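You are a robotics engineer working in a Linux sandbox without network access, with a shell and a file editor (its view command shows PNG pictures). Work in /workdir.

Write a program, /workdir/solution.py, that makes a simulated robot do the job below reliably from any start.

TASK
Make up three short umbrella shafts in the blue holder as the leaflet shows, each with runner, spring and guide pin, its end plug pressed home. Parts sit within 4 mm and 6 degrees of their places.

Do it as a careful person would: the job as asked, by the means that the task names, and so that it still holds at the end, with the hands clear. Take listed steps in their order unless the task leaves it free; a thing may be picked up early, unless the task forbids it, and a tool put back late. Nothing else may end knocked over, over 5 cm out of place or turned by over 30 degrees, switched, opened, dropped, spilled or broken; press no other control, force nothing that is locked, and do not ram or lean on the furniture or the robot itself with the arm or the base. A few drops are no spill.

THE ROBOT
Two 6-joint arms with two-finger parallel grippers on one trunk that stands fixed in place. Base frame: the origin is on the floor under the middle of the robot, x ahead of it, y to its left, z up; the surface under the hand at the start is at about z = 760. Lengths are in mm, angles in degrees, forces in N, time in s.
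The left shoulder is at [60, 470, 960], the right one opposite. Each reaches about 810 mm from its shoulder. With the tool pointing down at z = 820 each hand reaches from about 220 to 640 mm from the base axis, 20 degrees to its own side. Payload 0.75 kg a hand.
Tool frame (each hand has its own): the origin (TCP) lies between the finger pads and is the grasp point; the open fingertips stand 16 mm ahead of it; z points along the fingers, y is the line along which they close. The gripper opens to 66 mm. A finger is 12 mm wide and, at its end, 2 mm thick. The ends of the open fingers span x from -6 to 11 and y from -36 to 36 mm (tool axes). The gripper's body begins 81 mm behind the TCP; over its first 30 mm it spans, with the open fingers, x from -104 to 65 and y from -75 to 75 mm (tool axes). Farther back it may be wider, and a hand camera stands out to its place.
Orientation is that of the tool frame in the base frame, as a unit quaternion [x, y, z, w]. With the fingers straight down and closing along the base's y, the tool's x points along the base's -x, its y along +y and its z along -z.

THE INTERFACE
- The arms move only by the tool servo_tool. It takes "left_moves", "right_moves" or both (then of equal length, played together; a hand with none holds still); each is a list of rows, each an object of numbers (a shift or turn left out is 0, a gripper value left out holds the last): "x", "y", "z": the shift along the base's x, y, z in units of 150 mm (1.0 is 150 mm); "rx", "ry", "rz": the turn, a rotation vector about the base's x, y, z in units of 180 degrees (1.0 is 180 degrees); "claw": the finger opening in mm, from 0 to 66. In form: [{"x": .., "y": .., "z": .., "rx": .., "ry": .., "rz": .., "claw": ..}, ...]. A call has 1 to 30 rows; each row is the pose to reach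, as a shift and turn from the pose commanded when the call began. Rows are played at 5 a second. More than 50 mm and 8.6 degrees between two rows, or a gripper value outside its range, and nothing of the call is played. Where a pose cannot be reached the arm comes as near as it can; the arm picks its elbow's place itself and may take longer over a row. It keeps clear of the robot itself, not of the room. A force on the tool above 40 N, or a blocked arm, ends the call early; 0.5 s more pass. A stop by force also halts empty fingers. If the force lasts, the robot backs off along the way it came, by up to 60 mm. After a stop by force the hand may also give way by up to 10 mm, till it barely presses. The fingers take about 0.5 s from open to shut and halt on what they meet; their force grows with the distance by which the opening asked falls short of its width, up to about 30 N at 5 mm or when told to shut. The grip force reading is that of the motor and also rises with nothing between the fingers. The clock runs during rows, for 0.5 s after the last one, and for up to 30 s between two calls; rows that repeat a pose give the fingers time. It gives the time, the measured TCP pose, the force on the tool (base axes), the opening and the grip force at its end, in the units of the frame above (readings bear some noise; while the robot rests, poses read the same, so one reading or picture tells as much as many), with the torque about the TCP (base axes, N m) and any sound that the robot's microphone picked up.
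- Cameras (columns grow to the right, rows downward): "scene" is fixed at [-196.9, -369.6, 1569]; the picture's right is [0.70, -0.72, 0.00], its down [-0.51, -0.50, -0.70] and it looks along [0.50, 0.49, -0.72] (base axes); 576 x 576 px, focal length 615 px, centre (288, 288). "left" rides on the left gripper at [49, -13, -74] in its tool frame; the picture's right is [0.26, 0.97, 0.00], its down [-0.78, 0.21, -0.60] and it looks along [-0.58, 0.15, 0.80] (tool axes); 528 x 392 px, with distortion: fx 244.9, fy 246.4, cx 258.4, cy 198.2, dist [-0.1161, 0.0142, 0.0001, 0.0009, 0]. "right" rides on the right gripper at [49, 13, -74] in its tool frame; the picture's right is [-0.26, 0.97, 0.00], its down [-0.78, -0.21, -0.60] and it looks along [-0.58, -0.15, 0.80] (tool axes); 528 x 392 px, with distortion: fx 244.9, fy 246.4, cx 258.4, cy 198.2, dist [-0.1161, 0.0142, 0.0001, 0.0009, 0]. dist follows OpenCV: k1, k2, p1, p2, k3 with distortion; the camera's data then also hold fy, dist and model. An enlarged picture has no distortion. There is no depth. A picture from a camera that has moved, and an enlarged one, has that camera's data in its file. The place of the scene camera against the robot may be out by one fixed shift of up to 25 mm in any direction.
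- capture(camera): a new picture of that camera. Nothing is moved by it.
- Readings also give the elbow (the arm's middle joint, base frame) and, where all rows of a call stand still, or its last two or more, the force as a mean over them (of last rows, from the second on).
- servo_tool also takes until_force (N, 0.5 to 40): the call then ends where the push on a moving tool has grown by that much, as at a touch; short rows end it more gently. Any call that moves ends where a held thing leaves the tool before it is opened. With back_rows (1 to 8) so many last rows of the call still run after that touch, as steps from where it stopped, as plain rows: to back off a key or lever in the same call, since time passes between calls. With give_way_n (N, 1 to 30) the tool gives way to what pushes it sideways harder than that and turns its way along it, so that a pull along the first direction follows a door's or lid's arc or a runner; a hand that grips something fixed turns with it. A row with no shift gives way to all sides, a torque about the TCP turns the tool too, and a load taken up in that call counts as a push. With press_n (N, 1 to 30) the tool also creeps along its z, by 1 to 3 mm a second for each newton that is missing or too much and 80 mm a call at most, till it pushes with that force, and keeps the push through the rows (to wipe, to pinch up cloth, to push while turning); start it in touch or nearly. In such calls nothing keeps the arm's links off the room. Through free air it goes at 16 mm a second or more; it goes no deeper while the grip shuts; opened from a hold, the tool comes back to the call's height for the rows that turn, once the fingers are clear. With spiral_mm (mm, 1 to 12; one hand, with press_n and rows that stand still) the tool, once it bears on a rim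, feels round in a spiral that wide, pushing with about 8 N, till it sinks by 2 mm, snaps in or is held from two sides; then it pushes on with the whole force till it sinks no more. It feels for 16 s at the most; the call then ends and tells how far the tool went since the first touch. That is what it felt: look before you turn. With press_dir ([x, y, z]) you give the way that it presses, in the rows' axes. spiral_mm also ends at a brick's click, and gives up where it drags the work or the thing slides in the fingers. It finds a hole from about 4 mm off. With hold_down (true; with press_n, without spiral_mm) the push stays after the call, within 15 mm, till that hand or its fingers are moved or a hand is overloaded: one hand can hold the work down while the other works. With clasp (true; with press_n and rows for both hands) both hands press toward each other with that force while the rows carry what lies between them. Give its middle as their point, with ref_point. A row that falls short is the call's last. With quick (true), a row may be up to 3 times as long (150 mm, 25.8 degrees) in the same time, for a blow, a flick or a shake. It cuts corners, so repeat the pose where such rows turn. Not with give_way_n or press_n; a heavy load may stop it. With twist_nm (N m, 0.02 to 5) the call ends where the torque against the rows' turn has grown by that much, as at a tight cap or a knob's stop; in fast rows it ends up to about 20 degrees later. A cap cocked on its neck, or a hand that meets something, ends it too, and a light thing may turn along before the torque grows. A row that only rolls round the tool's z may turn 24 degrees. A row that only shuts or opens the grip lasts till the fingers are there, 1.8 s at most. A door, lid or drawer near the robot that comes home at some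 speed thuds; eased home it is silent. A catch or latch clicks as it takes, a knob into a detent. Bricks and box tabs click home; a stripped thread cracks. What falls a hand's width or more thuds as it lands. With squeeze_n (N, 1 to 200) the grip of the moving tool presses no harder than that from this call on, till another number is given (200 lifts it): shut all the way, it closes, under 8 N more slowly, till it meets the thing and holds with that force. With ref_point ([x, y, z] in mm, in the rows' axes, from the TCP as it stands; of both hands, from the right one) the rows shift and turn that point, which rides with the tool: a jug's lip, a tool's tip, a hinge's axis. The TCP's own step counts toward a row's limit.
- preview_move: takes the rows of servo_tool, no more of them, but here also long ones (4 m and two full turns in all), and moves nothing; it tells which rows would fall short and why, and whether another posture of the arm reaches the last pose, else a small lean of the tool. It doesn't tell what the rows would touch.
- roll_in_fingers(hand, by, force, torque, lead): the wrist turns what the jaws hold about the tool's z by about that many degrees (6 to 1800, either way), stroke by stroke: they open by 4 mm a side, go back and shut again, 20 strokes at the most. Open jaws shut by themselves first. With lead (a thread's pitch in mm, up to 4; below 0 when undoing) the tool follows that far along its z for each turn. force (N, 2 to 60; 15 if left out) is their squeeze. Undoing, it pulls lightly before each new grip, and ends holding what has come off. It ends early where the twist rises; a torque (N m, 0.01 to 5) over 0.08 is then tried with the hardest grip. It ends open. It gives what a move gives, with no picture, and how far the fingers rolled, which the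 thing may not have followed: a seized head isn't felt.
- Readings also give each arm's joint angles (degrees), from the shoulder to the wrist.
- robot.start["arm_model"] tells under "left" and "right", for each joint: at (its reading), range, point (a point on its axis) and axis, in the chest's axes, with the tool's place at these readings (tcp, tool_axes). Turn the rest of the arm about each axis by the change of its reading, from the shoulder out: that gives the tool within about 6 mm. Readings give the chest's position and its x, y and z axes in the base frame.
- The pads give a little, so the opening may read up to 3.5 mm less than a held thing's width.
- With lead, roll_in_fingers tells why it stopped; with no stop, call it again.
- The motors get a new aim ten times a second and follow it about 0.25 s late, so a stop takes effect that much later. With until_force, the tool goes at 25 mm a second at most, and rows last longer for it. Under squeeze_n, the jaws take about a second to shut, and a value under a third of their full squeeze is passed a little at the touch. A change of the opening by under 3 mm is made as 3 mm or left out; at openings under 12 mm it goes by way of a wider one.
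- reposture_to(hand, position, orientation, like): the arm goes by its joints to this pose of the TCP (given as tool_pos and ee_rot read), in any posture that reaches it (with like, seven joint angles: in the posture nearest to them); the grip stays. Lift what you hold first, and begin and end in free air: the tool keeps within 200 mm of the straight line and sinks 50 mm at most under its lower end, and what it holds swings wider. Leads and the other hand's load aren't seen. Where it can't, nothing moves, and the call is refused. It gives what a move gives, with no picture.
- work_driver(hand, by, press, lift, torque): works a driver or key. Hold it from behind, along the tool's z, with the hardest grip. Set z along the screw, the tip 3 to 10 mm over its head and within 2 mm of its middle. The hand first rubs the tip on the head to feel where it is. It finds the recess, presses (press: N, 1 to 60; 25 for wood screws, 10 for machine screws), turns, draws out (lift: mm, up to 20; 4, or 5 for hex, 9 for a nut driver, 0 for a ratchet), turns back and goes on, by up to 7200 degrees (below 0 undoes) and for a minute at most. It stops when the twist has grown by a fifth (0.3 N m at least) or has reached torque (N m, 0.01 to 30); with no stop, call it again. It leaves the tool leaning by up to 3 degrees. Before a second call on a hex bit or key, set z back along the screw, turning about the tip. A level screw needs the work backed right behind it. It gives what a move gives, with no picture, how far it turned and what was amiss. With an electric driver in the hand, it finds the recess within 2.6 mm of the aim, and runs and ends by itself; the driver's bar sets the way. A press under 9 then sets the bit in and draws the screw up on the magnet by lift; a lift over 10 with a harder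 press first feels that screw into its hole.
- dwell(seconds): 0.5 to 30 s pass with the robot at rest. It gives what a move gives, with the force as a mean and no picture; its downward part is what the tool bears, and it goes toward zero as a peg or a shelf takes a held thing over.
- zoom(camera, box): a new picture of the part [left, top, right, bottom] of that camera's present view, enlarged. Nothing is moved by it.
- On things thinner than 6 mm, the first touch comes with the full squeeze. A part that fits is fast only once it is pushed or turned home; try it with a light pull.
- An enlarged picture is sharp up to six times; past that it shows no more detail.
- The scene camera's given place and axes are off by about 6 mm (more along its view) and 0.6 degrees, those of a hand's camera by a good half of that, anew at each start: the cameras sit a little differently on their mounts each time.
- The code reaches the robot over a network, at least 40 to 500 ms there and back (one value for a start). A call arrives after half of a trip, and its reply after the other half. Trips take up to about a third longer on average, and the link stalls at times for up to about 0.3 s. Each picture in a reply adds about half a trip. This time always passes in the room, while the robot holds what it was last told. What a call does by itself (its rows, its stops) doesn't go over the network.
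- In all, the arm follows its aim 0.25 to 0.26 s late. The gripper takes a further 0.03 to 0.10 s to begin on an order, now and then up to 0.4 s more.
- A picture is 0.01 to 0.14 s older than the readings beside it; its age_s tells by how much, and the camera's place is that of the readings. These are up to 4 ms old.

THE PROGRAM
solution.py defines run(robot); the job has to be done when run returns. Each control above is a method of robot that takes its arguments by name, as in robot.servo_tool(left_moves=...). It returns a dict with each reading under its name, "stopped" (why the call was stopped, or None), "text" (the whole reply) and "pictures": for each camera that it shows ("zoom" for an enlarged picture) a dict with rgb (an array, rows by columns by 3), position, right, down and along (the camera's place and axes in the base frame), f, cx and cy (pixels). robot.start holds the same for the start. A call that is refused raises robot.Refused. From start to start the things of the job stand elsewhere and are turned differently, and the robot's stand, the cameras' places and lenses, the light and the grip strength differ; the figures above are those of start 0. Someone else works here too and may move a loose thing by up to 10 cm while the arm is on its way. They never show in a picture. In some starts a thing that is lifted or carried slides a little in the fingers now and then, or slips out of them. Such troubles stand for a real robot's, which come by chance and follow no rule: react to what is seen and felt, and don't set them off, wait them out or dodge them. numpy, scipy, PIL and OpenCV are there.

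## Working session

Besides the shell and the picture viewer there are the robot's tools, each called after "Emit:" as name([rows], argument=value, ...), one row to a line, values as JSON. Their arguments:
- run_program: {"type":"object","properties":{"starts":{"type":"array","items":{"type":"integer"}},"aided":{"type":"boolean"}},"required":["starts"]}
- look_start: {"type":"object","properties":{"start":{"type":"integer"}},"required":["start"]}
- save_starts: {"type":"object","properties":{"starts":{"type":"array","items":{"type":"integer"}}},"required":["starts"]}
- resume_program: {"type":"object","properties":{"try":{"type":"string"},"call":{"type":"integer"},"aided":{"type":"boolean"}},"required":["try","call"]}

Start 0 reads:
t: 0.0
left_tool_pos: [330.4, 123.4, 1046.4]
left_ee_rot: [0.003, 1.0, 0.005, -0.005]
left_force: [-0.4, 0.4, -0.1]
left_torque: [-0.03, 0.02, 0.05]
left_opening: 66.0
left_finger_force: 0.0
left_joint angles: [52.0, 16.6, 0.0, 70.3, 0.1, 93.9, 51.6]
left_elbow: [148.0, 357.0, 1229.9]
right_tool_pos: [314.9, -159.8, 1065.0]
right_ee_rot: [-0.002, 1.0, -0.007, -0.005]
right_force: [-0.3, 0.1, -0.7]
right_torque: [0.03, 0.01, -0.02]
right_opening: 66.0
right_finger_force: 0.1
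right_joint angles: [50.6, 9.0, 0.0, 77.6, 0.0, 94.4, 50.3]
right_elbow: [126.9, -387.9, 1247.2]
chest position: [-0.1, -0.1, 960.1]
chest axes: [[1.0, -0.0002, 0.0], [0.0002, 1.0, 0.0], [0.0, 0.0, 1.0]]
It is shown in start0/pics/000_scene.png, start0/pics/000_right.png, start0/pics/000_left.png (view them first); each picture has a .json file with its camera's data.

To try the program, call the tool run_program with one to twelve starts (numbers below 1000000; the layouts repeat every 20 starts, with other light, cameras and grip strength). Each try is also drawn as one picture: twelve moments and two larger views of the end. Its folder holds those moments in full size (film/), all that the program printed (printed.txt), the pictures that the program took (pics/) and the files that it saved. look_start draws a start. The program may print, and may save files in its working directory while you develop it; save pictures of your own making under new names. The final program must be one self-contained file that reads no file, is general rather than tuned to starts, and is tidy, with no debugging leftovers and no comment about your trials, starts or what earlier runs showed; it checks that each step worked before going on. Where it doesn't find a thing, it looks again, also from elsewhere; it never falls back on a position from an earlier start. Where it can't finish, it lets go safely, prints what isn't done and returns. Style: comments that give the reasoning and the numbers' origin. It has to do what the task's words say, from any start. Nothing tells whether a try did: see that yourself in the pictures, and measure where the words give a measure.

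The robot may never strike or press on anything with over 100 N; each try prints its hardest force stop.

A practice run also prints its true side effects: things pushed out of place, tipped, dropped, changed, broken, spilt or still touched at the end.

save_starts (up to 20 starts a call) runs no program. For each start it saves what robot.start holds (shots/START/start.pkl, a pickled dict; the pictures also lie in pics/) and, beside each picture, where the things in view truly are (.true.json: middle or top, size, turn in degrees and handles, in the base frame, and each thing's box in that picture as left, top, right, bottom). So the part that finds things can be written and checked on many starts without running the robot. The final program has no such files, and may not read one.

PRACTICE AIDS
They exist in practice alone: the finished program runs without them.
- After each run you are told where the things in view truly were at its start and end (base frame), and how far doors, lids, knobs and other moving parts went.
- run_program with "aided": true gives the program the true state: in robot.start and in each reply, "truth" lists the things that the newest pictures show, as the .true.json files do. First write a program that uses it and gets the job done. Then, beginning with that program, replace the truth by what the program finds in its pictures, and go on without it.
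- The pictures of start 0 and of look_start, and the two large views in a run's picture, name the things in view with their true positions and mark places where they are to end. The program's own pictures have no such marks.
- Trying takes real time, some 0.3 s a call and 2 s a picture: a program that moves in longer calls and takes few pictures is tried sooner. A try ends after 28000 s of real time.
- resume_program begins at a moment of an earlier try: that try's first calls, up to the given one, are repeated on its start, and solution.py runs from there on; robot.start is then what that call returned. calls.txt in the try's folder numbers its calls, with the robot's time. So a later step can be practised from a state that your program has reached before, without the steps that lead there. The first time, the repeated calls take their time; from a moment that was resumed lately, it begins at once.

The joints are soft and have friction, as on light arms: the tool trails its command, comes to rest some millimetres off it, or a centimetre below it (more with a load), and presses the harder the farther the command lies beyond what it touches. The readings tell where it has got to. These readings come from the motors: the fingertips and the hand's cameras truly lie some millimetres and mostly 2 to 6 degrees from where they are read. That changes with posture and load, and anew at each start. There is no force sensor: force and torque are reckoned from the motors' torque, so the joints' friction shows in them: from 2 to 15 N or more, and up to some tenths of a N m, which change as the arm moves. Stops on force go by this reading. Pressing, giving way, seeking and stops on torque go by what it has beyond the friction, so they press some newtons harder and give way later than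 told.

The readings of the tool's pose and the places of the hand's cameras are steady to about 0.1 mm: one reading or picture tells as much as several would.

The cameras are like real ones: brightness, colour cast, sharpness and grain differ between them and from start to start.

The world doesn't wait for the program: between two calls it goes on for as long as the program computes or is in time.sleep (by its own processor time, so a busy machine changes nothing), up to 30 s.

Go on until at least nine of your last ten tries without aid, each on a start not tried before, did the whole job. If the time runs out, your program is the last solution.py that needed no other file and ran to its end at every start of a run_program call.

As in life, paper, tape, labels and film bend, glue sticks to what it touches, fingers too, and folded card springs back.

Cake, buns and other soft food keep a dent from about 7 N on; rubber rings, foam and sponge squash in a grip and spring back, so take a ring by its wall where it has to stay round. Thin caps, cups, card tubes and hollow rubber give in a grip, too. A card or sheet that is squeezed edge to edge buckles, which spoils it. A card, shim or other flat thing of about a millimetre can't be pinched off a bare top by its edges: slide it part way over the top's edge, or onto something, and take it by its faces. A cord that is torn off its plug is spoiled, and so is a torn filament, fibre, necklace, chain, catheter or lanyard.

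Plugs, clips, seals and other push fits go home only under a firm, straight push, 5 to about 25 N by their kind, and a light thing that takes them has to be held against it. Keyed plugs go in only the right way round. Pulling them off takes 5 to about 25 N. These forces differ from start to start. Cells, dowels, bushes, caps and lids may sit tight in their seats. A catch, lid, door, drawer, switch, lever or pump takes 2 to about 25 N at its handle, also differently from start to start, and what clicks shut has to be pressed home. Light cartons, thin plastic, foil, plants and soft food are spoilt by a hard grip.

```bash
cd /workdir; ls -laR . | head -50; cat start0/pics/*.json; nproc; free -g
```

```text
.:
total 16
drwxr-xr-x  4 agent agent 4096 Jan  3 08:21 .
drwxr-xr-x 22 root  root  4096 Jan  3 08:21 ..
drwxr-xr-x  2 agent agent 4096 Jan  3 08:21 pics
drwxr-xr-x  3 agent agent 4096 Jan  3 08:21 start0

./pics:
total 8
drwxr-xr-x 2 agent agent 4096 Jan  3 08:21 .
drwxr-xr-x 4 agent agent 4096 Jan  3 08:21 ..

./start0:
total 12
drwxr-xr-x 3 agent agent 4096 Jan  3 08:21 .
drwxr-xr-x 4 agent agent 4096 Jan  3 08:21 ..
drwxr-xr-x 2 agent agent 4096 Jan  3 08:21 pics

./start0/pics:
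total 1124
drwxr-xr-x 2 agent agent   4096 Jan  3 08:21 .
drwxr-xr-x 3 agent agent   4096 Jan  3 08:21 ..
-rw-r--r-- 1 agent agent    272 Jan  1  1970 000_left.json
-rw-r--r-- 1 agent agent 342263 Jan  1  1970 000_left.png
-rw-r--r-- 1 agent agent    277 Jan  1  1970 000_right.json
-rw-r--r-- 1 agent agent 328912 Jan  1  1970 000_right.png
-rw-r--r-- 1 agent agent    197 Jan  1  1970 000_scene.json
-rw-r--r-- 1 agent agent 453869 Jan  1  1970 000_scene.png
{"position": [283.7, 109.9, 1120.6], "right": [-0.2505, 0.968, 0.013], "down": [0.7831, 0.1947, 0.5906], "along": [0.5693, 0.1581, -0.8069], "f": 244.9, "cx": 258.4, "cy": 198.2, "fy": 246.4, "dist": [-0.1161, 0.0142, 0.0001, 0.0009, 0], "model": "radial", "age_s": 0.024}{"position": [266.7, -146.9, 1139.8], "right": [0.2527, 0.9674, -0.0161], "down": [0.7823, -0.1944, 0.5918], "along": [0.5694, -0.1622, -0.8059], "f": 244.9, "cx": 258.4, "cy": 198.2, "fy": 246.4, "dist": [-0.1161, 0.0142, 0.0001, 0.0009, 0], "model": "radial", "age_s": 0.026}{"position": [-196.9, -369.6, 1569.0], "right": [0.6988, -0.7153, 0.0], "down": [-0.5136, -0.5018, -0.696], "along": [0.4978, 0.4864, -0.7181], "f": 614.7, "cx": 288.0, "cy": 288.0, "age_s": 0.069}2
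               total        used        free      shared  buff/cache   available
Mem:               3           0           3           0           0           3
Swap:              0           0           0
```

View /workdir/start0/pics/000_scene.png

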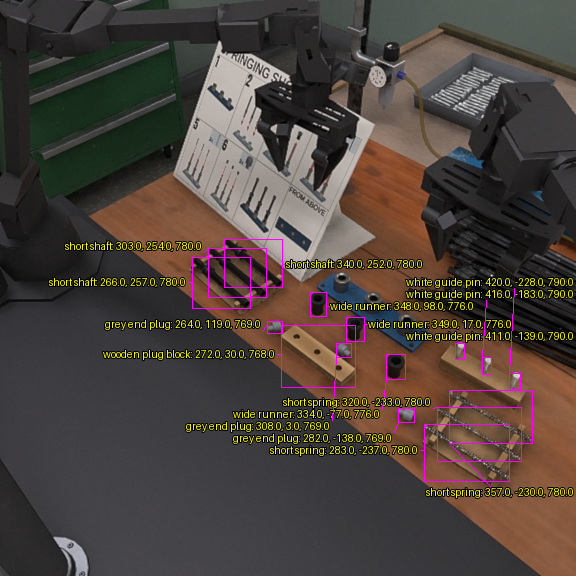

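View /workdir/start0/pics/000_right.png

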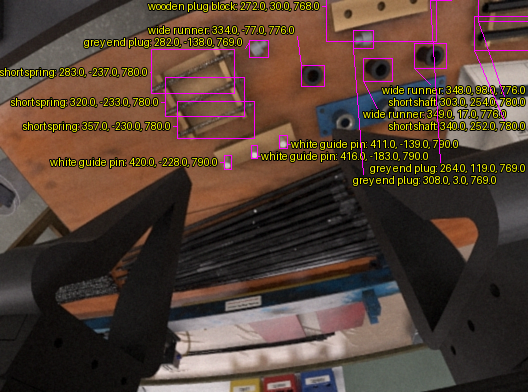

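View /workdir/start0/pics/000_left.png

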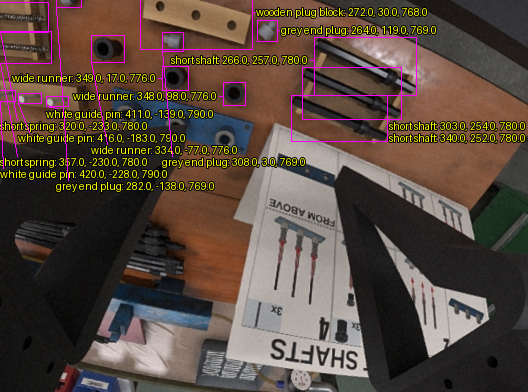

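Emit:
save_starts(starts=[0,1,2,3,4,5,6,7,8,9,10,11,12,13,14,15,16,17,18,19])

```text
shots/0: start.pkl, pics/000_scene.true.json, pics/000_right.true.json, pics/000_left.true.json
shots/1: start.pkl, pics/000_scene.true.json, pics/000_right.true.json, pics/000_left.true.json
shots/2: start.pkl, pics/000_scene.true.json, pics/000_right.true.json, pics/000_left.true.json
shots/3: start.pkl, pics/000_scene.true.json, pics/000_right.true.json, pics/000_left.true.json
shots/4: start.pkl, pics/000_scene.true.json, pics/000_right.true.json, pics/000_left.true.json
shots/5: start.pkl, pics/000_scene.true.json, pics/000_right.true.json, pics/000_left.true.json
shots/6: start.pkl, pics/000_scene.true.json, pics/000_right.true.json, pics/000_left.true.json
shots/7: start.pkl, pics/000_scene.true.json, pics/000_right.true.json, pics/000_left.true.json
shots/8: start.pkl, pics/000_scene.true.json, pics/000_right.true.json, pics/000_left.true.json
shots/9: start.pkl, pics/000_scene.true.json, pics/000_right.true.json, pics/000_left.true.json
shots/10: start.pkl, pics/000_scene.true.json, pics/000_right.true.json, pics/000_left.true.json
shots/11: start.pkl, pics/000_scene.true.json, pics/000_right.true.json, pics/000_left.true.json
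shots/12: start.pkl, pics/000_scene.true.json, pics/000_right.true.json, pics/000_left.true.json
shots/13: start.pkl, pics/000_scene.true.json, pics/000_right.true.json, pics/000_left.true.json
shots/14: start.pkl, pics/000_scene.true.json, pics/000_right.true.json, pics/000_left.true.json
shots/15: start.pkl, pics/000_scene.true.json, pics/000_right.true.json, pics/000_left.true.json
shots/16: start.pkl, pics/000_scene.true.json, pics/000_right.true.json, pics/000_left.true.json
shots/17: start.pkl, pics/000_scene.true.json, pics/000_right.true.json, pics/000_left.true.json
shots/18: start.pkl, pics/000_scene.true.json, pics/000_right.true.json, pics/000_left.true.json
shots/19: start.pkl, pics/000_scene.true.json, pics/000_right.true.json, pics/000_left.true.json
```

```bash
cd /workdir; ls -R shots | head -30; cat shots/0/pics/*scene*.true.json; python3 -c "
import pickle
d=pickle.load(open('shots/0/start.pkl','rb'))
for k,v in d.items():
    if k!='pictures': print(k,':',v)
for c,p in d['pictures'].items():
    print(c,{k:(v if k!='rgb' else v.shape) for k,v in p.items()})
"; python3 -V; pip list 2>/dev/null
```

```text
shots:
0
1
10
11
12
13
14
15
16
17
18
19
2
3
4
5
6
7
8
9

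shots/0:
pics
start.pkl

shots/0/pics:
000_left.json
000_left.png
000_left.true.json
{"time_s": 0.0, "things": [{"name": "short shaft", "centre": [266.0, 257.0, 780.0], "size": [21.0, 21.0, 150.0], "yaw": -4.0, "tilt": 90, "foot_top_z": [767.0, 794.0], "box": [192, 257, 250, 308]}, {"name": "wide runner", "centre": [348.0, 98.0, 776.0], "size": [28.0, 28.0, 32.0], "yaw": 176.0, "tilt": 0, "foot_top_z": [760.0, 792.0], "box": [310, 292, 326, 316]}, {"name": "short spring", "centre": [283.0, -237.0, 780.0], "size": [9.0, 9.0, 128.0], "yaw": 5.0, "tilt": 90, "foot_top_z": [774.0, 786.0], "box": [424, 424, 509, 481]}, {"name": "white guide pin", "centre": [411.0, -139.0, 790.0], "size": [9.0, 9.0, 52.0], "yaw": -84.0, "tilt": 2, "foot_top_z": [764.0, 816.0], "box": [455, 343, 464, 359]}, {"name": "short shaft", "centre": [303.0, 254.0, 780.0], "size": [21.0, 21.0, 150.0], "yaw": -4.0, "tilt": 90, "foot_top_z": [767.0, 794.0], "box": [208, 248, 266, 297]}, {"name": "wide runner", "centre": [349.0, 17.0, 776.0], "size": [28.0, 28.0, 32.0], "yaw": 81.0, "tilt": 0, "foot_top_z": [760.0, 792.0], "box": [346, 317, 364, 341]}, {"name": "short spring", "centre": [320.0, -233.0, 780.0], "size": [9.0, 9.0, 128.0], "yaw": 5.0, "tilt": 90, "foot_top_z": [774.0, 786.0], "box": [437, 407, 521, 461]}, {"name": "white guide pin", "centre": [416.0, -183.0, 790.0], "size": [9.0, 9.0, 52.0], "yaw": -84.0, "tilt": 2, "foot_top_z": [764.0, 816.0], "box": [482, 357, 491, 374]}, {"name": "short shaft", "centre": [340.0, 252.0, 780.0], "size": [21.0, 21.0, 150.0], "yaw": -4.0, "tilt": 90, "foot_top_z": [767.0, 794.0], "box": [224, 239, 282, 287]}, {"name": "wide runner", "centre": [334.0, -77.0, 776.0], "size": [28.0, 28.0, 32.0], "yaw": -177.0, "tilt": 0, "foot_top_z": [760.0, 792.0], "box": [386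, 354, 405, 379]}, {"name": "short spring", "centre": [357.0, -230.0, 780.0], "size": [9.0, 9.0, 128.0], "yaw": 5.0, "tilt": 90, "foot_top_z": [774.0, 786.0], "box": [449, 390, 532, 443]}, {"name": "white guide pin", "centre": [420.0, -228.0, 790.0], "size": [9.0, 9.0, 52.0], "yaw": -84.0, "tilt": 2, "foot_top_z": [764.0, 816.0], "box": [509, 373, 520, 389]}, {"name": "grey end plug", "centre": [264.0, 119.0, 769.0], "size": [18.0, 18.0, 22.0], "yaw": 133.0, "tilt": 90, "foot_top_z": [760.0, 778.0], "box": [267, 321, 282, 333]}, {"name": "grey end plug", "centre": [308.0, 3.0, 769.0], "size": [18.0, 18.0, 22.0], "yaw": -171.0, "tilt": 90, "foot_top_z": [760.0, 778.0], "box": [336, 343, 351, 357]}, {"name": "grey end plug", "centre": [282.0, -138.0, 769.0], "size": [18.0, 18.0, 22.0], "yaw": -179.0, "tilt": 90, "foot_top_z": [760.0, 778.0], "box": [398, 408, 414, 422]}, {"name": "wooden plug block", "centre": [272.0, 30.0, 768.0], "size": [130.0, 34.0, 16.0], "yaw": -90.0, "tilt": 0, "foot_top_z": [760.0, 776.0], "box": [281, 325, 355, 387]}]}stopped : None
text : t: 0.0
left_tool_pos: [330.4, 123.4, 1046.4]
left_ee_rot: [0.003, 1.0, 0.005, -0.005]
left_force: [-0.4, 0.4, -0.1]
left_torque: [-0.03, 0.02, 0.05]
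left_opening: 66.0
left_finger_force: 0.0
left_joint angles: [52.0, 16.6, 0.0, 70.3, 0.1, 93.9, 51.6]
left_elbow: [148.0, 357.0, 1229.9]
right_tool_pos: [314.9, -159.8, 1065.0]
right_ee_rot: [-0.002, 1.0, -0.007, -0.005]
right_force: [-0.3, 0.1, -0.7]
right_torque: [0.03, 0.01, -0.02]
right_opening: 66.0
right_finger_force: 0.1
right_joint angles: [50.6, 9.0, 0.0, 77.6, 0.0, 94.4, 50.3]
right_elbow: [126.9, -387.9, 1247.2]
chest position: [-0.1, -0.1, 960.1]
chest axes: [[1.0, -0.0002, 0.0], [0.0002, 1.0, 0.0], [0.0, 0.0, 1.0]]
t : 0.0
left_tool_pos : [330.4, 123.4, 1046.4]
left_ee_rot : [0.003, 1.0, 0.005, -0.005]
left_force : [-0.4, 0.4, -0.1]
left_torque : [-0.03, 0.02, 0.05]
left_opening : 66.0
left_finger_force : 0.0
left_joint angles : [52.0, 16.6, 0.0, 70.3, 0.1, 93.9, 51.6]
left_elbow : [148.0, 357.0, 1229.9]
right_tool_pos : [314.9, -159.8, 1065.0]
right_ee_rot : [-0.002, 1.0, -0.007, -0.005]
right_force : [-0.3, 0.1, -0.7]
right_torque : [0.03, 0.01, -0.02]
right_opening : 66.0
right_finger_force : 0.1
right_joint angles : [50.6, 9.0, 0.0, 77.6, 0.0, 94.4, 50.3]
right_elbow : [126.9, -387.9, 1247.2]
chest position : [-0.1, -0.1, 960.1]
chest axes : [[1.0, -0.0002, 0.0], [0.0002, 1.0, 0.0], [0.0, 0.0, 1.0]]
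arm_model : {'left': {'at': [51.96, 16.63, 0.0, 70.35, 0.15, 93.91, 51.64], 'range': [[-175.0, 175.0], [-104.0, 70.0], [0.0, 0.0], [2.0, 178.0], [-175.0, 175.0], [-105.0, 126.0], [-175.0, 175.0]], 'point': [[60.0, 470.0, -48.0], [60.0, 470.0, 0.0], [60.0, 470.0, 0.0], [148.0, 357.4, 270.4], [271.1, 200.1, 281.0], [332.6, 121.5, 286.2], [331.4, 122.6, 181.5]], 'axis': [[0.0, 0.0, -1.0], [0.7876, 0.6162, 0.0], [0.0, 0.0, 0.0], [0.7876, 0.6162, 0.0], [-0.6153, 0.7865, -0.0528], [0.7877, 0.616, -0.0026], [0.0115, -0.0106, 0.9999]], 'slides': [False, False, False, False, False, False, False], 'tcp': [330.4, 123.6, 86.5], 'tool_axes': [[-0.9999, 0.0049, 0.0108], [0.005, 0.9999, 0.0105], [-0.0107, 0.0106, -0.9999]]}, 'right': {'at': [50.62, 8.97, 0.0, 77.63, -0.04, 94.43, 50.35], 'range': [[-175.0, 175.0], [-104.0, 70.0], [0.0, 0.0], [2.0, 178.0], [-175.0, 175.0], [-105.0, 126.0], [-175.0, 175.0]], 'point': [[60.0, -470.0, -48.1], [60.0, -470.0, 0.0], [60.0, -470.0, 0.0], [127.0, -388.4, 287.0], [253.7, -234.1, 298.9], [317.0, -156.9, 304.8], [315.9, -158.4, 200.1]], 'axis': [[0.0, 0.0, 1.0], [-0.7729, 0.6345, 0.0], [0.0, 0.0, 0.0], [-0.7729, 0.6345, 0.0], [0.6334, 0.7716, 0.0593], [-0.7729, 0.6345, -0.0006], [-0.0109, -0.0143, -0.9998]], 'slides': [False, False, False, False, False, False, False], 'tcp': [314.9, -159.8, 105.1], 'tool_axes': [[-0.9999, -0.0038, 0.0101], [-0.0039, 0.9999, -0.0142], [-0.0101, -0.0143, -0.9998]]}}
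scene {'position': array([-196.9, -369.6, 1569. ]), 'right': array([ 0.6988, -0.7153,  0.    ]), 'down': array([-0.5136, -0.5018, -0.696 ]), 'along': array([ 0.4978,  0.4864, -0.7181]), 'f': 614.7, 'cx': 288.0, 'cy': 288.0, 'age_s': 0.069, 'rgb': (576, 576, 3)}
right {'position': array([ 266.7, -146.9, 1139.8]), 'right': array([ 0.2527,  0.9674, -0.0161]), 'down': array([ 0.7823, -0.1944,  0.5918]), 'along': array([ 0.5694, -0.1622, -0.8059]), 'f': 244.9, 'cx': 258.4, 'cy': 198.2, 'fy': 246.4, 'dist': array([-1.161e-01,  1.420e-02,  1.000e-04,  9.000e-04,  0.000e+00]), 'model': 'radial', 'age_s': 0.026, 'rgb': (392, 528, 3)}
left {'position': array([ 283.7,  109.9, 1120.6]), 'right': array([-0.2505,  0.968 ,  0.013 ]), 'down': array([0.7831, 0.1947, 0.5906]), 'along': array([ 0.5693,  0.1581, -0.8069]), 'f': 244.9, 'cx': 258.4, 'cy': 198.2, 'fy': 246.4, 'dist': array([-1.161e-01,  1.420e-02,  1.000e-04,  9.000e-04,  0.000e+00]), 'model': 'radial', 'age_s': 0.024, 'rgb': (392, 528, 3)}
Python 3.13.15
```

```bash
cd /workdir; python3 -c "
import numpy, scipy, cv2, PIL
print(numpy.__version__, scipy.__version__, cv2.__version__, PIL.__version__)
try:
    import matplotlib; print('mpl')
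except Exception as e: print(e)
import pickle, numpy as np
from PIL import Image
for k in range(0,20,4):
    ims=[pickle.load(open(f'shots/{i}/start.pkl','rb'))['pictures']['scene']['rgb'] for i in range(k,k+4)]
    Image.fromarray(np.vstack([np.hstack(ims[:2]),np.hstack(ims[2:])])).save(f'/tmp/m{k}.png')
"
python3 - <<'E'
import json,pickle
for i in range(20):
    d=pickle.load(open(f'/workdir/shots/{i}/start.pkl','rb'))
    T={}
    for c in ['scene','left','right']:
        for t in json.load(open(f'/workdir/shots/{i}/pics/000_{c}.true.json'))['things']:
            T[(t['name'],tuple(t.get('centre',t.get('top'))))]=t
    print('==',i,d['pictures']['scene']['position'],d['left_tool_pos'],d['right_tool_pos'],d['chest position'])
    names=sorted(set(k[0] for k in T))
    for n in names:
        L=[t for k,t in T.items() if k[0]==n]
        print('  ',n,L[0]['size'],' '.join(f"{[int(v) for v in t['centre']]}y{int(t['yaw'])}t{t['tilt']}".replace(' ','') for t in L))
E
```

```text
2.3.5 1.16.1 4.12.0 12.3.0
No module named 'matplotlib'
== 0 [-196.9 -369.6 1569. ] [330.4, 123.4, 1046.4] [314.9, -159.8, 1065.0] [-0.1, -0.1, 960.1]
   grey end plug [18.0, 18.0, 22.0] [264,119,769]y133t90 [308,3,769]y-171t90 [282,-138,769]y-179t90
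   short shaft [21.0, 21.0, 150.0] [266,257,780]y-4t90 [303,254,780]y-4t90 [340,252,780]y-4t90
   short spring [9.0, 9.0, 128.0] [283,-237,780]y5t90 [320,-233,780]y5t90 [357,-230,780]y5t90
   white guide pin [9.0, 9.0, 52.0] [411,-139,790]y-84t2 [416,-183,790]y-84t2 [420,-228,790]y-84t2
   wide runner [28.0, 28.0, 32.0] [348,98,776]y176t0 [349,17,776]y81t0 [334,-77,776]y-177t0
   wooden plug block [130.0, 34.0, 16.0] [272,30,768]y-90t0
== 1 [  27.7  851.7 1379.9] [306.7, 175.4, 1063.5] [267.2, -109.4, 1077.1] [0.1, -0.1, 960.1]
   grey end plug [18.0, 18.0, 22.0] [351,74,769]y-6t90 [341,34,769]y-16t90 [366,-40,771]y151t180
   short shaft [21.0, 21.0, 150.0] [269,266,780]y-1t90 [306,266,780]y-1t90 [343,265,780]y-1t90
   short spring [9.0, 9.0, 128.0] [279,-217,780]y-14t90 [315,-226,780]y-14t90 [351,-234,780]y-14t90
   white guide pin [9.0, 9.0, 52.0] [429,-126,790]y-90t2 [429,-171,790]y-90t2 [429,-216,790]y-90t2
   wide runner [28.0, 28.0, 32.0] [323,149,776]y30t0 [470,56,776]y-54t0 [327,9,776]y-76t0
   wooden shaft rest [148.0, 104.0, 22.0] [306,266,771]y-91t0
== 2 [  63.5  981.6 1737.9] [328.2, 130.2, 1056.8] [260.9, -123.1, 1074.0] [-0.0, 0.1, 960.0]
   grey end plug [18.0, 18.0, 22.0] [404,83,769]y176t90 [372,-20,778]y-90t0 [418,-128,769]y-164t90
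   short shaft [21.0, 21.0, 150.0] [357,220,780]y1t90 [394,221,780]y1t90 [431,221,780]y1t90
   short spring [9.0, 9.0, 128.0] [370,-222,780]y-12t90 [407,-230,780]y-12t90 [443,-237,780]y-12t90
   white guide pin [9.0, 9.0, 52.0] [511,-190,790]y-85t2 [514,-234,790]y-85t2 [518,-279,790]y-85t2
   wide runner [28.0, 28.0, 32.0] [425,31,776]y-107t0 [455,-57,776]y64t0 [371,-126,776]y81t0
   wooden shaft rest [148.0, 104.0, 22.0] [394,221,771]y-89t0
== 3 [-341.5 -856.9 1603.3] [283.9, 49.2, 1040.4] [341.2, -306.5, 1010.9] [0.0, 0.1, 960.0]
   grey end plug [18.0, 18.0, 22.0] [258,37,769]y146t90 [269,-67,778]y-80t0 [334,-167,769]y167t90
   short shaft [21.0, 21.0, 150.0] [266,180,780]y3t90 [303,183,780]y3t90 [340,185,780]y3t90
   short spring [9.0, 9.0, 128.0] [286,-328,780]y8t90 [322,-323,780]y8t90 [359,-318,780]y8t90
   white guide pin [9.0, 9.0, 52.0] [444,-262,790]y-95t2 [439,-306,790]y-95t2 [435,-351,790]y-95t2
   wide runner [28.0, 28.0, 32.0] [345,45,776]y-98t0 [349,-69,776]y-100t0 [402,-211,776]y-90t0
   wooden spring rest [114.0, 104.0, 22.0] [322,-323,771]y-82t0
== 4 [-382.7 -567.8 1615.5] [347.5, 232.1, 1078.2] [345.5, -68.8, 1021.0] [0.0, 0.0, 960.1]
   grey end plug [18.0, 18.0, 22.0] [396,217,769]y-46t90 [337,88,778]y-86t0 [318,-22,769]y-130t90
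   short shaft [21.0, 21.0, 150.0] [322,335,780]y-1t90 [359,335,780]y-1t90 [396,334,780]y-1t90
   short spring [9.0, 9.0, 128.0] [327,-117,780]y-5t90 [364,-120,780]y-5t90 [401,-123,780]y-5t90
   white guide pin [9.0, 9.0, 52.0] [459,-65,790]y-82t2 [465,-109,790]y-82t2 [472,-154,790]y-82t2
   wide runner [28.0, 28.0, 32.0] [317,199,776]y86t0 [393,127,776]y-104t0 [406,7,776]y59t0
   wooden spring rest [114.0, 104.0, 22.0] [364,-120,771]y-95t0
== 5 [-148.5 -408.2 1498.2] [310.5, 169.0, 1065.5] [317.8, -152.4, 1031.7] [-0.1, -0.1, 960.0]
   grey end plug [18.0, 18.0, 22.0] [258,140,778]y-81t0 [265,95,778]y-81t0 [240,-42,769]y173t90
   short shaft [21.0, 21.0, 150.0] [263,260,780]y-2t90 [300,259,780]y-2t90 [337,257,780]y-2t90
   short spring [9.0, 9.0, 128.0] [280,-177,780]y5t90 [316,-174,780]y5t90 [353,-171,780]y5t90
   white guide pin [9.0, 9.0, 52.0] [437,-110,790]y-90t2 [437,-155,790]y-90t2 [437,-200,790]y-90t2
   wide runner [28.0, 28.0, 32.0] [336,83,776]y-52t0 [321,-4,776]y-107t0 [310,-57,776]y-30t0
   wooden spring rest [114.0, 104.0, 22.0] [316,-174,771]y-85t0
== 6 [-157.1 -452.4 1474.4] [332.0, 118.6, 1025.1] [377.2, -174.9, 981.2] [-0.1, 0.2, 960.1]
   grey end plug [18.0, 18.0, 22.0] [321,149,769]y-180t90 [276,46,778]y-91t0 [335,-16,769]y71t90
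   short shaft [21.0, 21.0, 150.0] [256,258,780]y-1t90 [293,257,780]y-1t90 [330,256,780]y-1t90
   short spring [9.0, 9.0, 128.0] [284,-233,780]y17t90 [319,-221,780]y17t90 [355,-210,780]y17t90
   white guide pin [9.0, 9.0, 52.0] [437,-151,790]y-93t2 [435,-196,790]y-93t2 [433,-241,790]y-93t2
   wide runner [28.0, 28.0, 32.0] [470,70,776]y121t0 [351,52,776]y-83t0 [395,-86,776]y162t0
   wooden guide block [130.0, 34.0, 24.0] [436,-196,772]y-93t0
== 7 [-204.9 -467.5 1350.8] [373.8, 185.3, 1010.4] [334.5, -110.4, 1041.2] [0.0, -0.1, 959.9]
   grey end plug [18.0, 18.0, 22.0] [355,71,769]y-152t90 [269,65,778]y-97t0 [329,-86,769]y64t90
   short shaft [21.0, 21.0, 150.0] [281,279,780]y-8t90 [317,274,780]y-8t90 [354,268,780]y-8t90
   short spring [9.0, 9.0, 128.0] [261,-191,780]y8t90 [298,-186,780]y8t90 [335,-180,780]y8t90
   white guide pin [9.0, 9.0, 52.0] [432,-124,790]y-88t2 [433,-169,790]y-88t2 [435,-214,790]y-88t2
   wide runner [28.0, 28.0, 32.0] [478,113,776]y105t0 [333,-15,776]y-92t0 [266,-50,776]y169t0
   wooden shaft rest [148.0, 104.0, 22.0] [317,274,771]y-98t0
== 8 [-167.5 -477.9 1434.9] [264.9, 114.5, 1073.7] [276.3, -80.9, 1065.2] [0.1, -0.1, 959.9]
   grey end plug [18.0, 18.0, 22.0] [350,185,769]y15t90 [261,66,778]y-93t0 [340,-81,769]y178t90
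   short shaft [21.0, 21.0, 150.0] [269,296,780]y-1t90 [306,296,780]y-1t90 [343,295,780]y-1t90
   short spring [9.0, 9.0, 128.0] [253,-203,780]y1t90 [290,-202,780]y1t90 [327,-201,780]y1t90
   white guide pin [9.0, 9.0, 52.0] [426,-143,790]y-102t2 [417,-187,790]y-102t2 [408,-231,790]y-102t2
   wide runner [28.0, 28.0, 32.0] [342,80,776]y-179t0 [336,33,776]y-91t0 [333,-23,776]y119t0
   wooden plug block [130.0, 34.0, 16.0] [261,66,768]y-93t0
== 9 [  33.8  835.8 1403.6] [272.4, 96.6, 1057.8] [334.9, -110.1, 981.2] [-0.1, -0.0, 959.9]
   grey end plug [18.0, 18.0, 22.0] [315,137,769]y-165t90 [322,30,778]y-90t0 [294,-68,769]y-146t90
   short shaft [21.0, 21.0, 150.0] [332,278,780]y1t90 [369,278,780]y1t90 [406,279,780]y1t90
   short spring [9.0, 9.0, 128.0] [327,-205,780]y20t90 [362,-193,780]y20t90 [397,-180,780]y20t90
   white guide pin [9.0, 9.0, 52.0] [469,-167,790]y-93t2 [467,-212,790]y-93t2 [464,-257,790]y-93t2
   wide runner [28.0, 28.0, 32.0] [389,59,776]y29t0 [404,135,776]y-172t0 [383,-26,776]y118t0
   wooden spring rest [114.0, 104.0, 22.0] [362,-193,771]y-70t0
== 10 [-192.3 -372.6 1381. ] [307.3, 174.7, 1095.8] [331.8, -116.6, 981.2] [0.0, -0.1, 960.0]
   grey end plug [18.0, 18.0, 22.0] [452,32,777]y-153t90 [305,78,778]y-90t0 [344,-43,769]y161t90
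   short shaft [21.0, 21.0, 150.0] [299,264,780]y4t90 [336,267,780]y4t90 [373,269,780]y4t90
   short spring [9.0, 9.0, 128.0] [307,-141,780]y4t90 [343,-139,780]y4t90 [380,-136,780]y4t90
   white guide pin [9.0, 9.0, 52.0] [446,-89,790]y-91t2 [445,-134,790]y-91t2 [445,-179,790]y-91t2
   wide runner [28.0, 28.0, 32.0] [535,145,776]y-138t0 [370,114,776]y-121t0 [378,28,776]y74t0
   wooden spring rest [114.0, 104.0, 22.0] [343,-139,771]y-86t0
== 11 [-138.4 -379.6 1408.6] [374.0, 184.1, 982.0] [336.8, -101.4, 1028.2] [-0.1, -0.0, 960.2]
   grey end plug [18.0, 18.0, 22.0] [339,156,769]y-103t90 [400,180,778]y-88t0 [337,7,769]y107t90
   short shaft [21.0, 21.0, 150.0] [332,341,780]y5t90 [369,345,780]y5t90 [405,348,780]y5t90
   short spring [9.0, 9.0, 128.0] [311,-108,780]y1t90 [348,-107,780]y1t90 [385,-106,780]y1t90
   white guide pin [9.0, 9.0, 52.0] [449,-93,790]y-84t2 [454,-138,790]y-84t2 [458,-183,790]y-84t2
   wide runner [28.0, 28.0, 32.0] [501,171,776]y-24t0 [341,57,776]y-121t0 [458,-37,776]y90t0
   wooden plug block [130.0, 34.0, 16.0] [400,180,768]y-88t0
== 12 [-292.3 -449.5 1454.3] [280.2, 67.2, 1065.0] [385.5, -254.6, 1064.8] [-0.1, -0.2, 960.0]
   grey end plug [18.0, 18.0, 22.0] [414,59,769]y93t90 [318,-61,769]y-137t90 [300,-168,769]y-94t90
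   short shaft [21.0, 21.0, 150.0] [266,170,780]y-2t90 [303,169,780]y-2t90 [340,168,780]y-2t90
   short spring [9.0, 9.0, 128.0] [286,-259,780]y0t90 [323,-259,780]y0t90 [360,-259,780]y0t90
   white guide pin [9.0, 9.0, 52.0] [407,-258,790]y-89t2 [408,-303,790]y-89t2 [409,-348,790]y-89t2
   wide runner [28.0, 28.0, 32.0] [341,45,776]y73t0 [235,30,776]y30t0 [351,-113,776]y-78t0
   wooden guide block [130.0, 34.0, 24.0] [409,-303,772]y-89t0
== 13 [  -3.9  922.7 1388.7] [379.2, 262.4, 1027.5] [351.9, -13.6, 979.4] [0.1, 0.1, 960.1]
   grey end plug [18.0, 18.0, 22.0] [340,234,769]y-142t90 [328,133,778]y-80t0 [390,17,769]y-52t90
   short shaft [21.0, 21.0, 150.0] [312,348,780]y10t90 [348,354,780]y10t90 [384,361,780]y10t90
   short spring [9.0, 9.0, 128.0] [323,-76,780]y-8t90 [360,-81,780]y-8t90 [396,-86,780]y-8t90
   white guide pin [9.0, 9.0, 52.0] [453,-17,790]y-82t2 [459,-61,790]y-82t2 [466,-106,790]y-82t2
   wide runner [28.0, 28.0, 32.0] [391,237,776]y-16t0 [396,125,776]y-103t0 [330,29,776]y-91t0
   wooden spring rest [114.0, 104.0, 22.0] [360,-81,771]y-98t0
== 14 [ -45.3 -350.3 1573. ] [389.1, 226.3, 1043.2] [330.2, -122.2, 981.4] [0.0, -0.1, 960.0]
   grey end plug [18.0, 18.0, 22.0] [315,167,769]y-171t90 [312,70,778]y-93t0 [319,-42,769]y-144t90
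   short shaft [21.0, 21.0, 150.0] [323,292,780]y7t90 [360,297,780]y7t90 [397,301,780]y7t90
   short spring [9.0, 9.0, 128.0] [306,-167,780]y0t90 [343,-167,780]y0t90 [380,-167,780]y0t90
   white guide pin [9.0, 9.0, 52.0] [485,-69,790]y-100t2 [477,-113,790]y-100t2 [469,-157,790]y-100t2
   wide runner [28.0, 28.0, 32.0] [392,168,776]y73t0 [387,100,776]y-77t0 [369,38,776]y137t0
   wooden spring rest [114.0, 104.0, 22.0] [343,-167,771]y-90t0
== 15 [-250.4 -495.  1404.1] [344.2, 73.1, 1001.7] [299.3, -187.5, 1078.5] [-0.1, -0.0, 959.9]
   grey end plug [18.0, 18.0, 22.0] [306,33,769]y144t90 [322,-70,778]y-90t0 [315,-186,769]y-178t90
   short shaft [21.0, 21.0, 150.0] [312,198,780]y-6t90 [349,194,780]y-6t90 [386,190,780]y-6t90
   short spring [9.0, 9.0, 128.0] [307,-291,780]y-6t90 [344,-296,780]y-6t90 [381,-300,780]y-6t90
   white guide pin [9.0, 9.0, 52.0] [466,-246,790]y-88t2 [468,-291,790]y-88t2 [469,-336,790]y-88t2
   wide runner [28.0, 28.0, 32.0] [393,47,776]y-52t0 [386,-95,776]y-95t0 [390,-156,776]y-1t0
   wooden shaft rest [148.0, 104.0, 22.0] [349,194,771]y-96t0
== 16 [-182.6 -479.  1364.9] [372.1, 188.8, 1001.9] [332.4, -116.7, 1033.7] [-0.0, 0.0, 960.1]
   grey end plug [18.0, 18.0, 22.0] [253,110,778]y-93t0 [251,65,778]y-93t0 [249,20,778]y-93t0
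   short shaft [21.0, 21.0, 150.0] [256,293,780]y-4t90 [293,291,780]y-4t90 [330,288,780]y-4t90
   short spring [9.0, 9.0, 128.0] [276,-140,780]y-13t90 [312,-148,780]y-13t90 [348,-156,780]y-13t90
   white guide pin [9.0, 9.0, 52.0] [432,-91,790]y-95t2 [428,-136,790]y-95t2 [424,-181,790]y-95t2
   wide runner [28.0, 28.0, 32.0] [307,138,776]y-170t0 [313,3,776]y-57t0 [370,-41,776]y-171t0
   wooden spring rest [114.0, 104.0, 22.0] [312,-148,771]y-103t0
== 17 [-370.2 -577.9 1725.2] [326.6, 133.2, 1022.9] [372.2, -188.2, 1024.5] [0.0, -0.1, 960.0]
   grey end plug [18.0, 18.0, 22.0] [317,110,769]y-168t90 [279,67,778]y-100t0 [341,44,769]y-87t90
   short shaft [21.0, 21.0, 150.0] [269,231,780]y12t90 [305,239,780]y12t90 [341,246,780]y12t90
   short spring [9.0, 9.0, 128.0] [281,-184,780]y0t90 [318,-184,780]y0t90 [355,-184,780]y0t90
   white guide pin [9.0, 9.0, 52.0] [418,-134,790]y-83t2 [423,-179,790]y-83t2 [429,-224,790]y-83t2
   wide runner [28.0, 28.0, 32.0] [337,90,776]y-90t0 [337,-5,776]y-93t0 [369,-79,776]y-30t0
   wooden guide block [130.0, 34.0, 24.0] [424,-179,772]y-83t0
== 18 [-230.5 -367.7 1417.5] [405.7, 249.3, 1008.9] [333.6, -112.7, 981.8] [0.1, -0.1, 960.0]
   grey end plug [18.0, 18.0, 22.0] [337,205,769]y140t90 [329,38,778]y-88t0 [391,-57,769]y-173t90
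   short shaft [21.0, 21.0, 150.0] [312,327,780]y0t90 [349,327,780]y0t90 [386,327,780]y0t90
   short spring [9.0, 9.0, 128.0] [328,-162,780]y-4t90 [365,-165,780]y-4t90 [402,-167,780]y-4t90
   white guide pin [9.0, 9.0, 52.0] [477,-81,790]y-86t2 [480,-126,790]y-86t2 [483,-171,790]y-86t2
   wide runner [28.0, 28.0, 32.0] [388,197,776]y-87t0 [384,148,776]y-110t0 [380,27,776]y-109t0
   wooden spring rest [114.0, 104.0, 22.0] [365,-165,771]y-94t0
== 19 [-213.5  689.1 1460.9] [334.2, 111.3, 1015.7] [334.0, -112.2, 1028.0] [0.1, 0.0, 960.0]
   grey end plug [18.0, 18.0, 22.0] [364,116,769]y169t90 [274,-26,778]y-102t0 [357,-78,769]y-167t90
   short shaft [21.0, 21.0, 150.0] [247,199,780]y-2t90 [284,197,780]y-2t90 [321,196,780]y-2t90
   short spring [9.0, 9.0, 128.0] [277,-186,780]y5t90 [314,-183,780]y5t90 [351,-180,780]y5t90
   white guide pin [9.0, 9.0, 52.0] [424,-130,790]y-85t2 [427,-175,790]y-85t2 [431,-219,790]y-85t2
   wide runner [28.0, 28.0, 32.0] [316,88,776]y-92t0 [337,30,776]y-90t0 [340,-45,776]y-98t0
   wooden shaft rest [148.0, 104.0, 22.0] [284,197,771]y-92t0
```

View /tmp/m0.png

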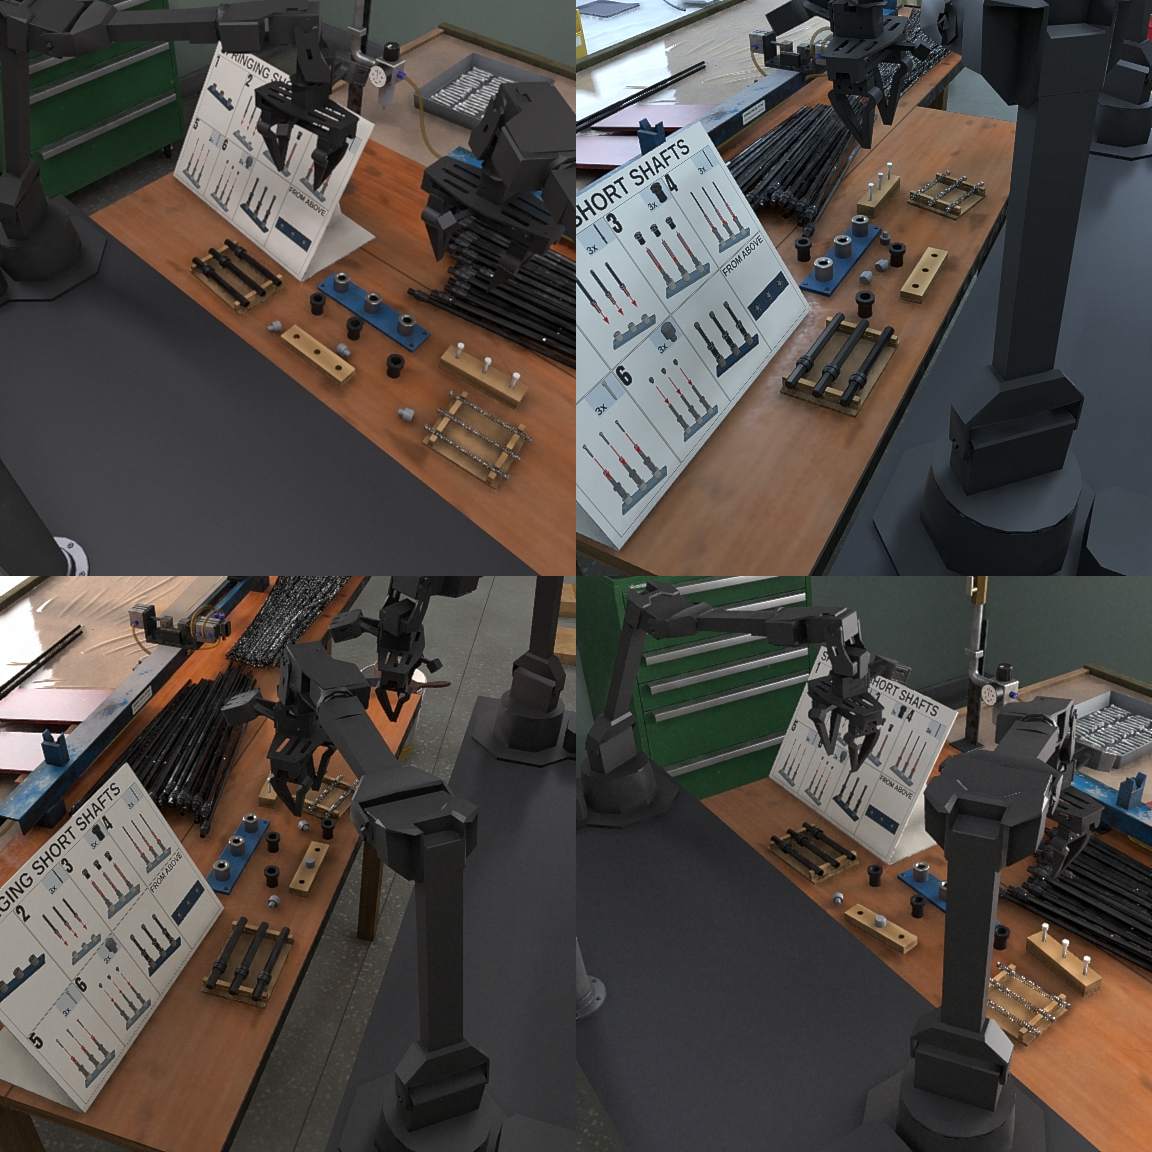

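View /tmp/m8.png

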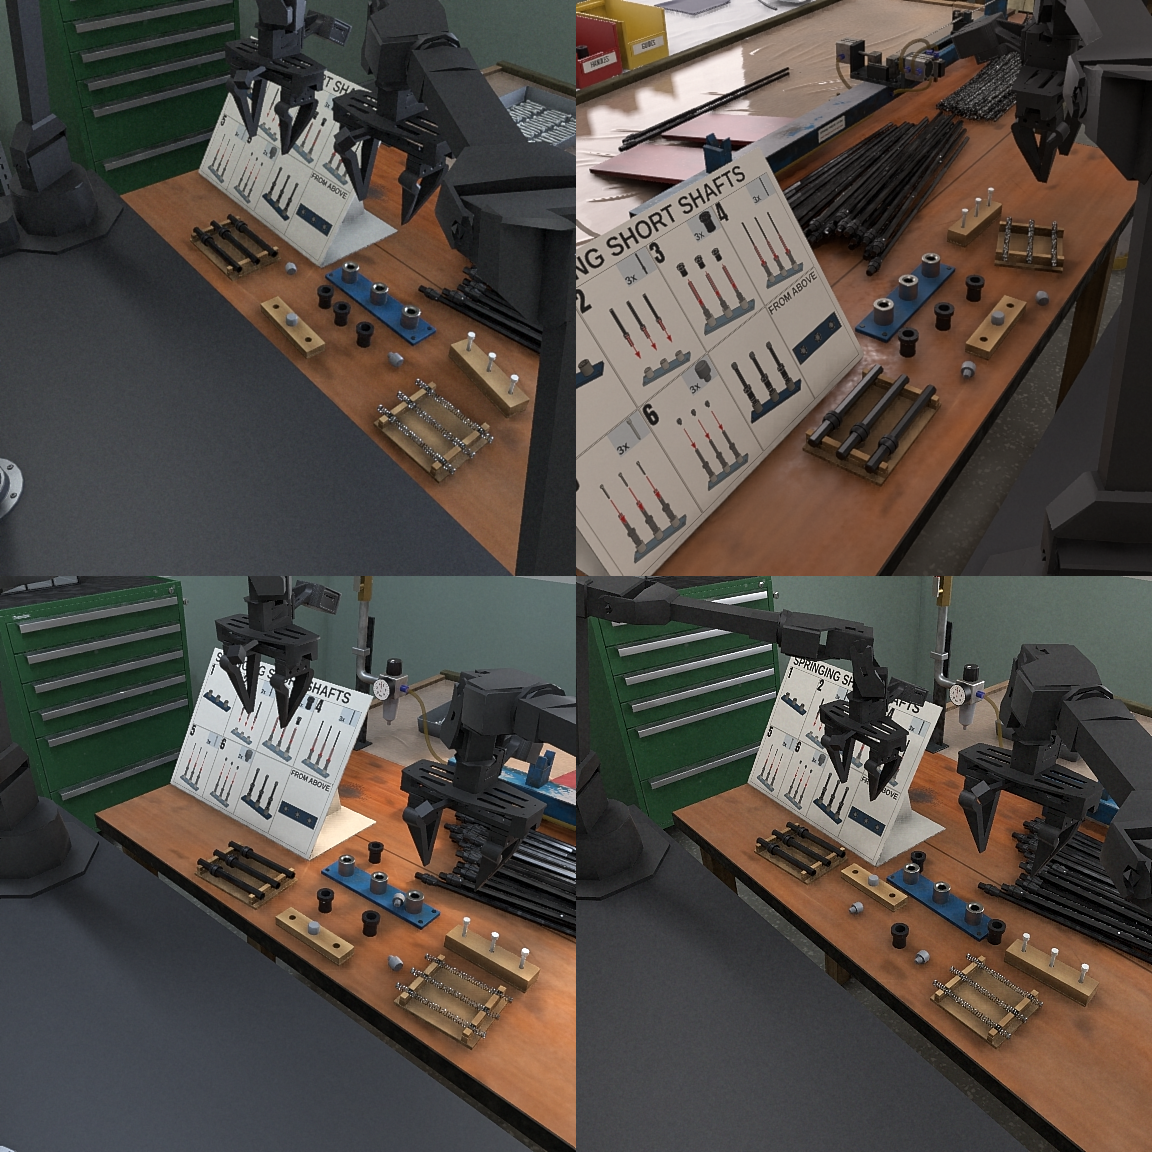

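```bash
cd /workdir; cat > solution.py <<'E'
import numpy as np, pickle
from PIL import Image
def run(robot):
    print(robot.start.keys())
    print([m for m in dir(robot) if not m.startswith('_')])
    for t in robot.start.get('truth',[]): print(t)
    r=robot.servo_tool(left_moves=[dict(x=-0.1*i,y=-0.05*i,z=0.2*i) for i in range(1,6)])
    print(r['text']); print(r.keys(), r['pictures'].keys())
    def z(n,c,b):
        r=robot.zoom(camera=c,box=b)
        p=r['pictures']['zoom']
        print(n,r['text'],{k:(v if k!='rgb' else v.shape) for k,v in p.items()})
        print(r.get('truth'))
        Image.fromarray(p['rgb']).save(n+'.png')
    z('leaf','scene',[165,50,385,270])
    z('leaf1','scene',[190,50,290,150])
    z('leaf2','scene',[240,100,350,210])
    z('leaf3','scene',[170,110,270,210])
    z('leaf4','scene',[230,165,330,265])
    z('shafts','scene',[188,225,288,325])
    z('mid','scene',[262,285,372,395])
    z('holder','scene',[315,255,435,375])
    z('springs','scene',[420,380,540,500])
    z('pins','scene',[436,325,536,425])
E
```

```text
(no output)
```

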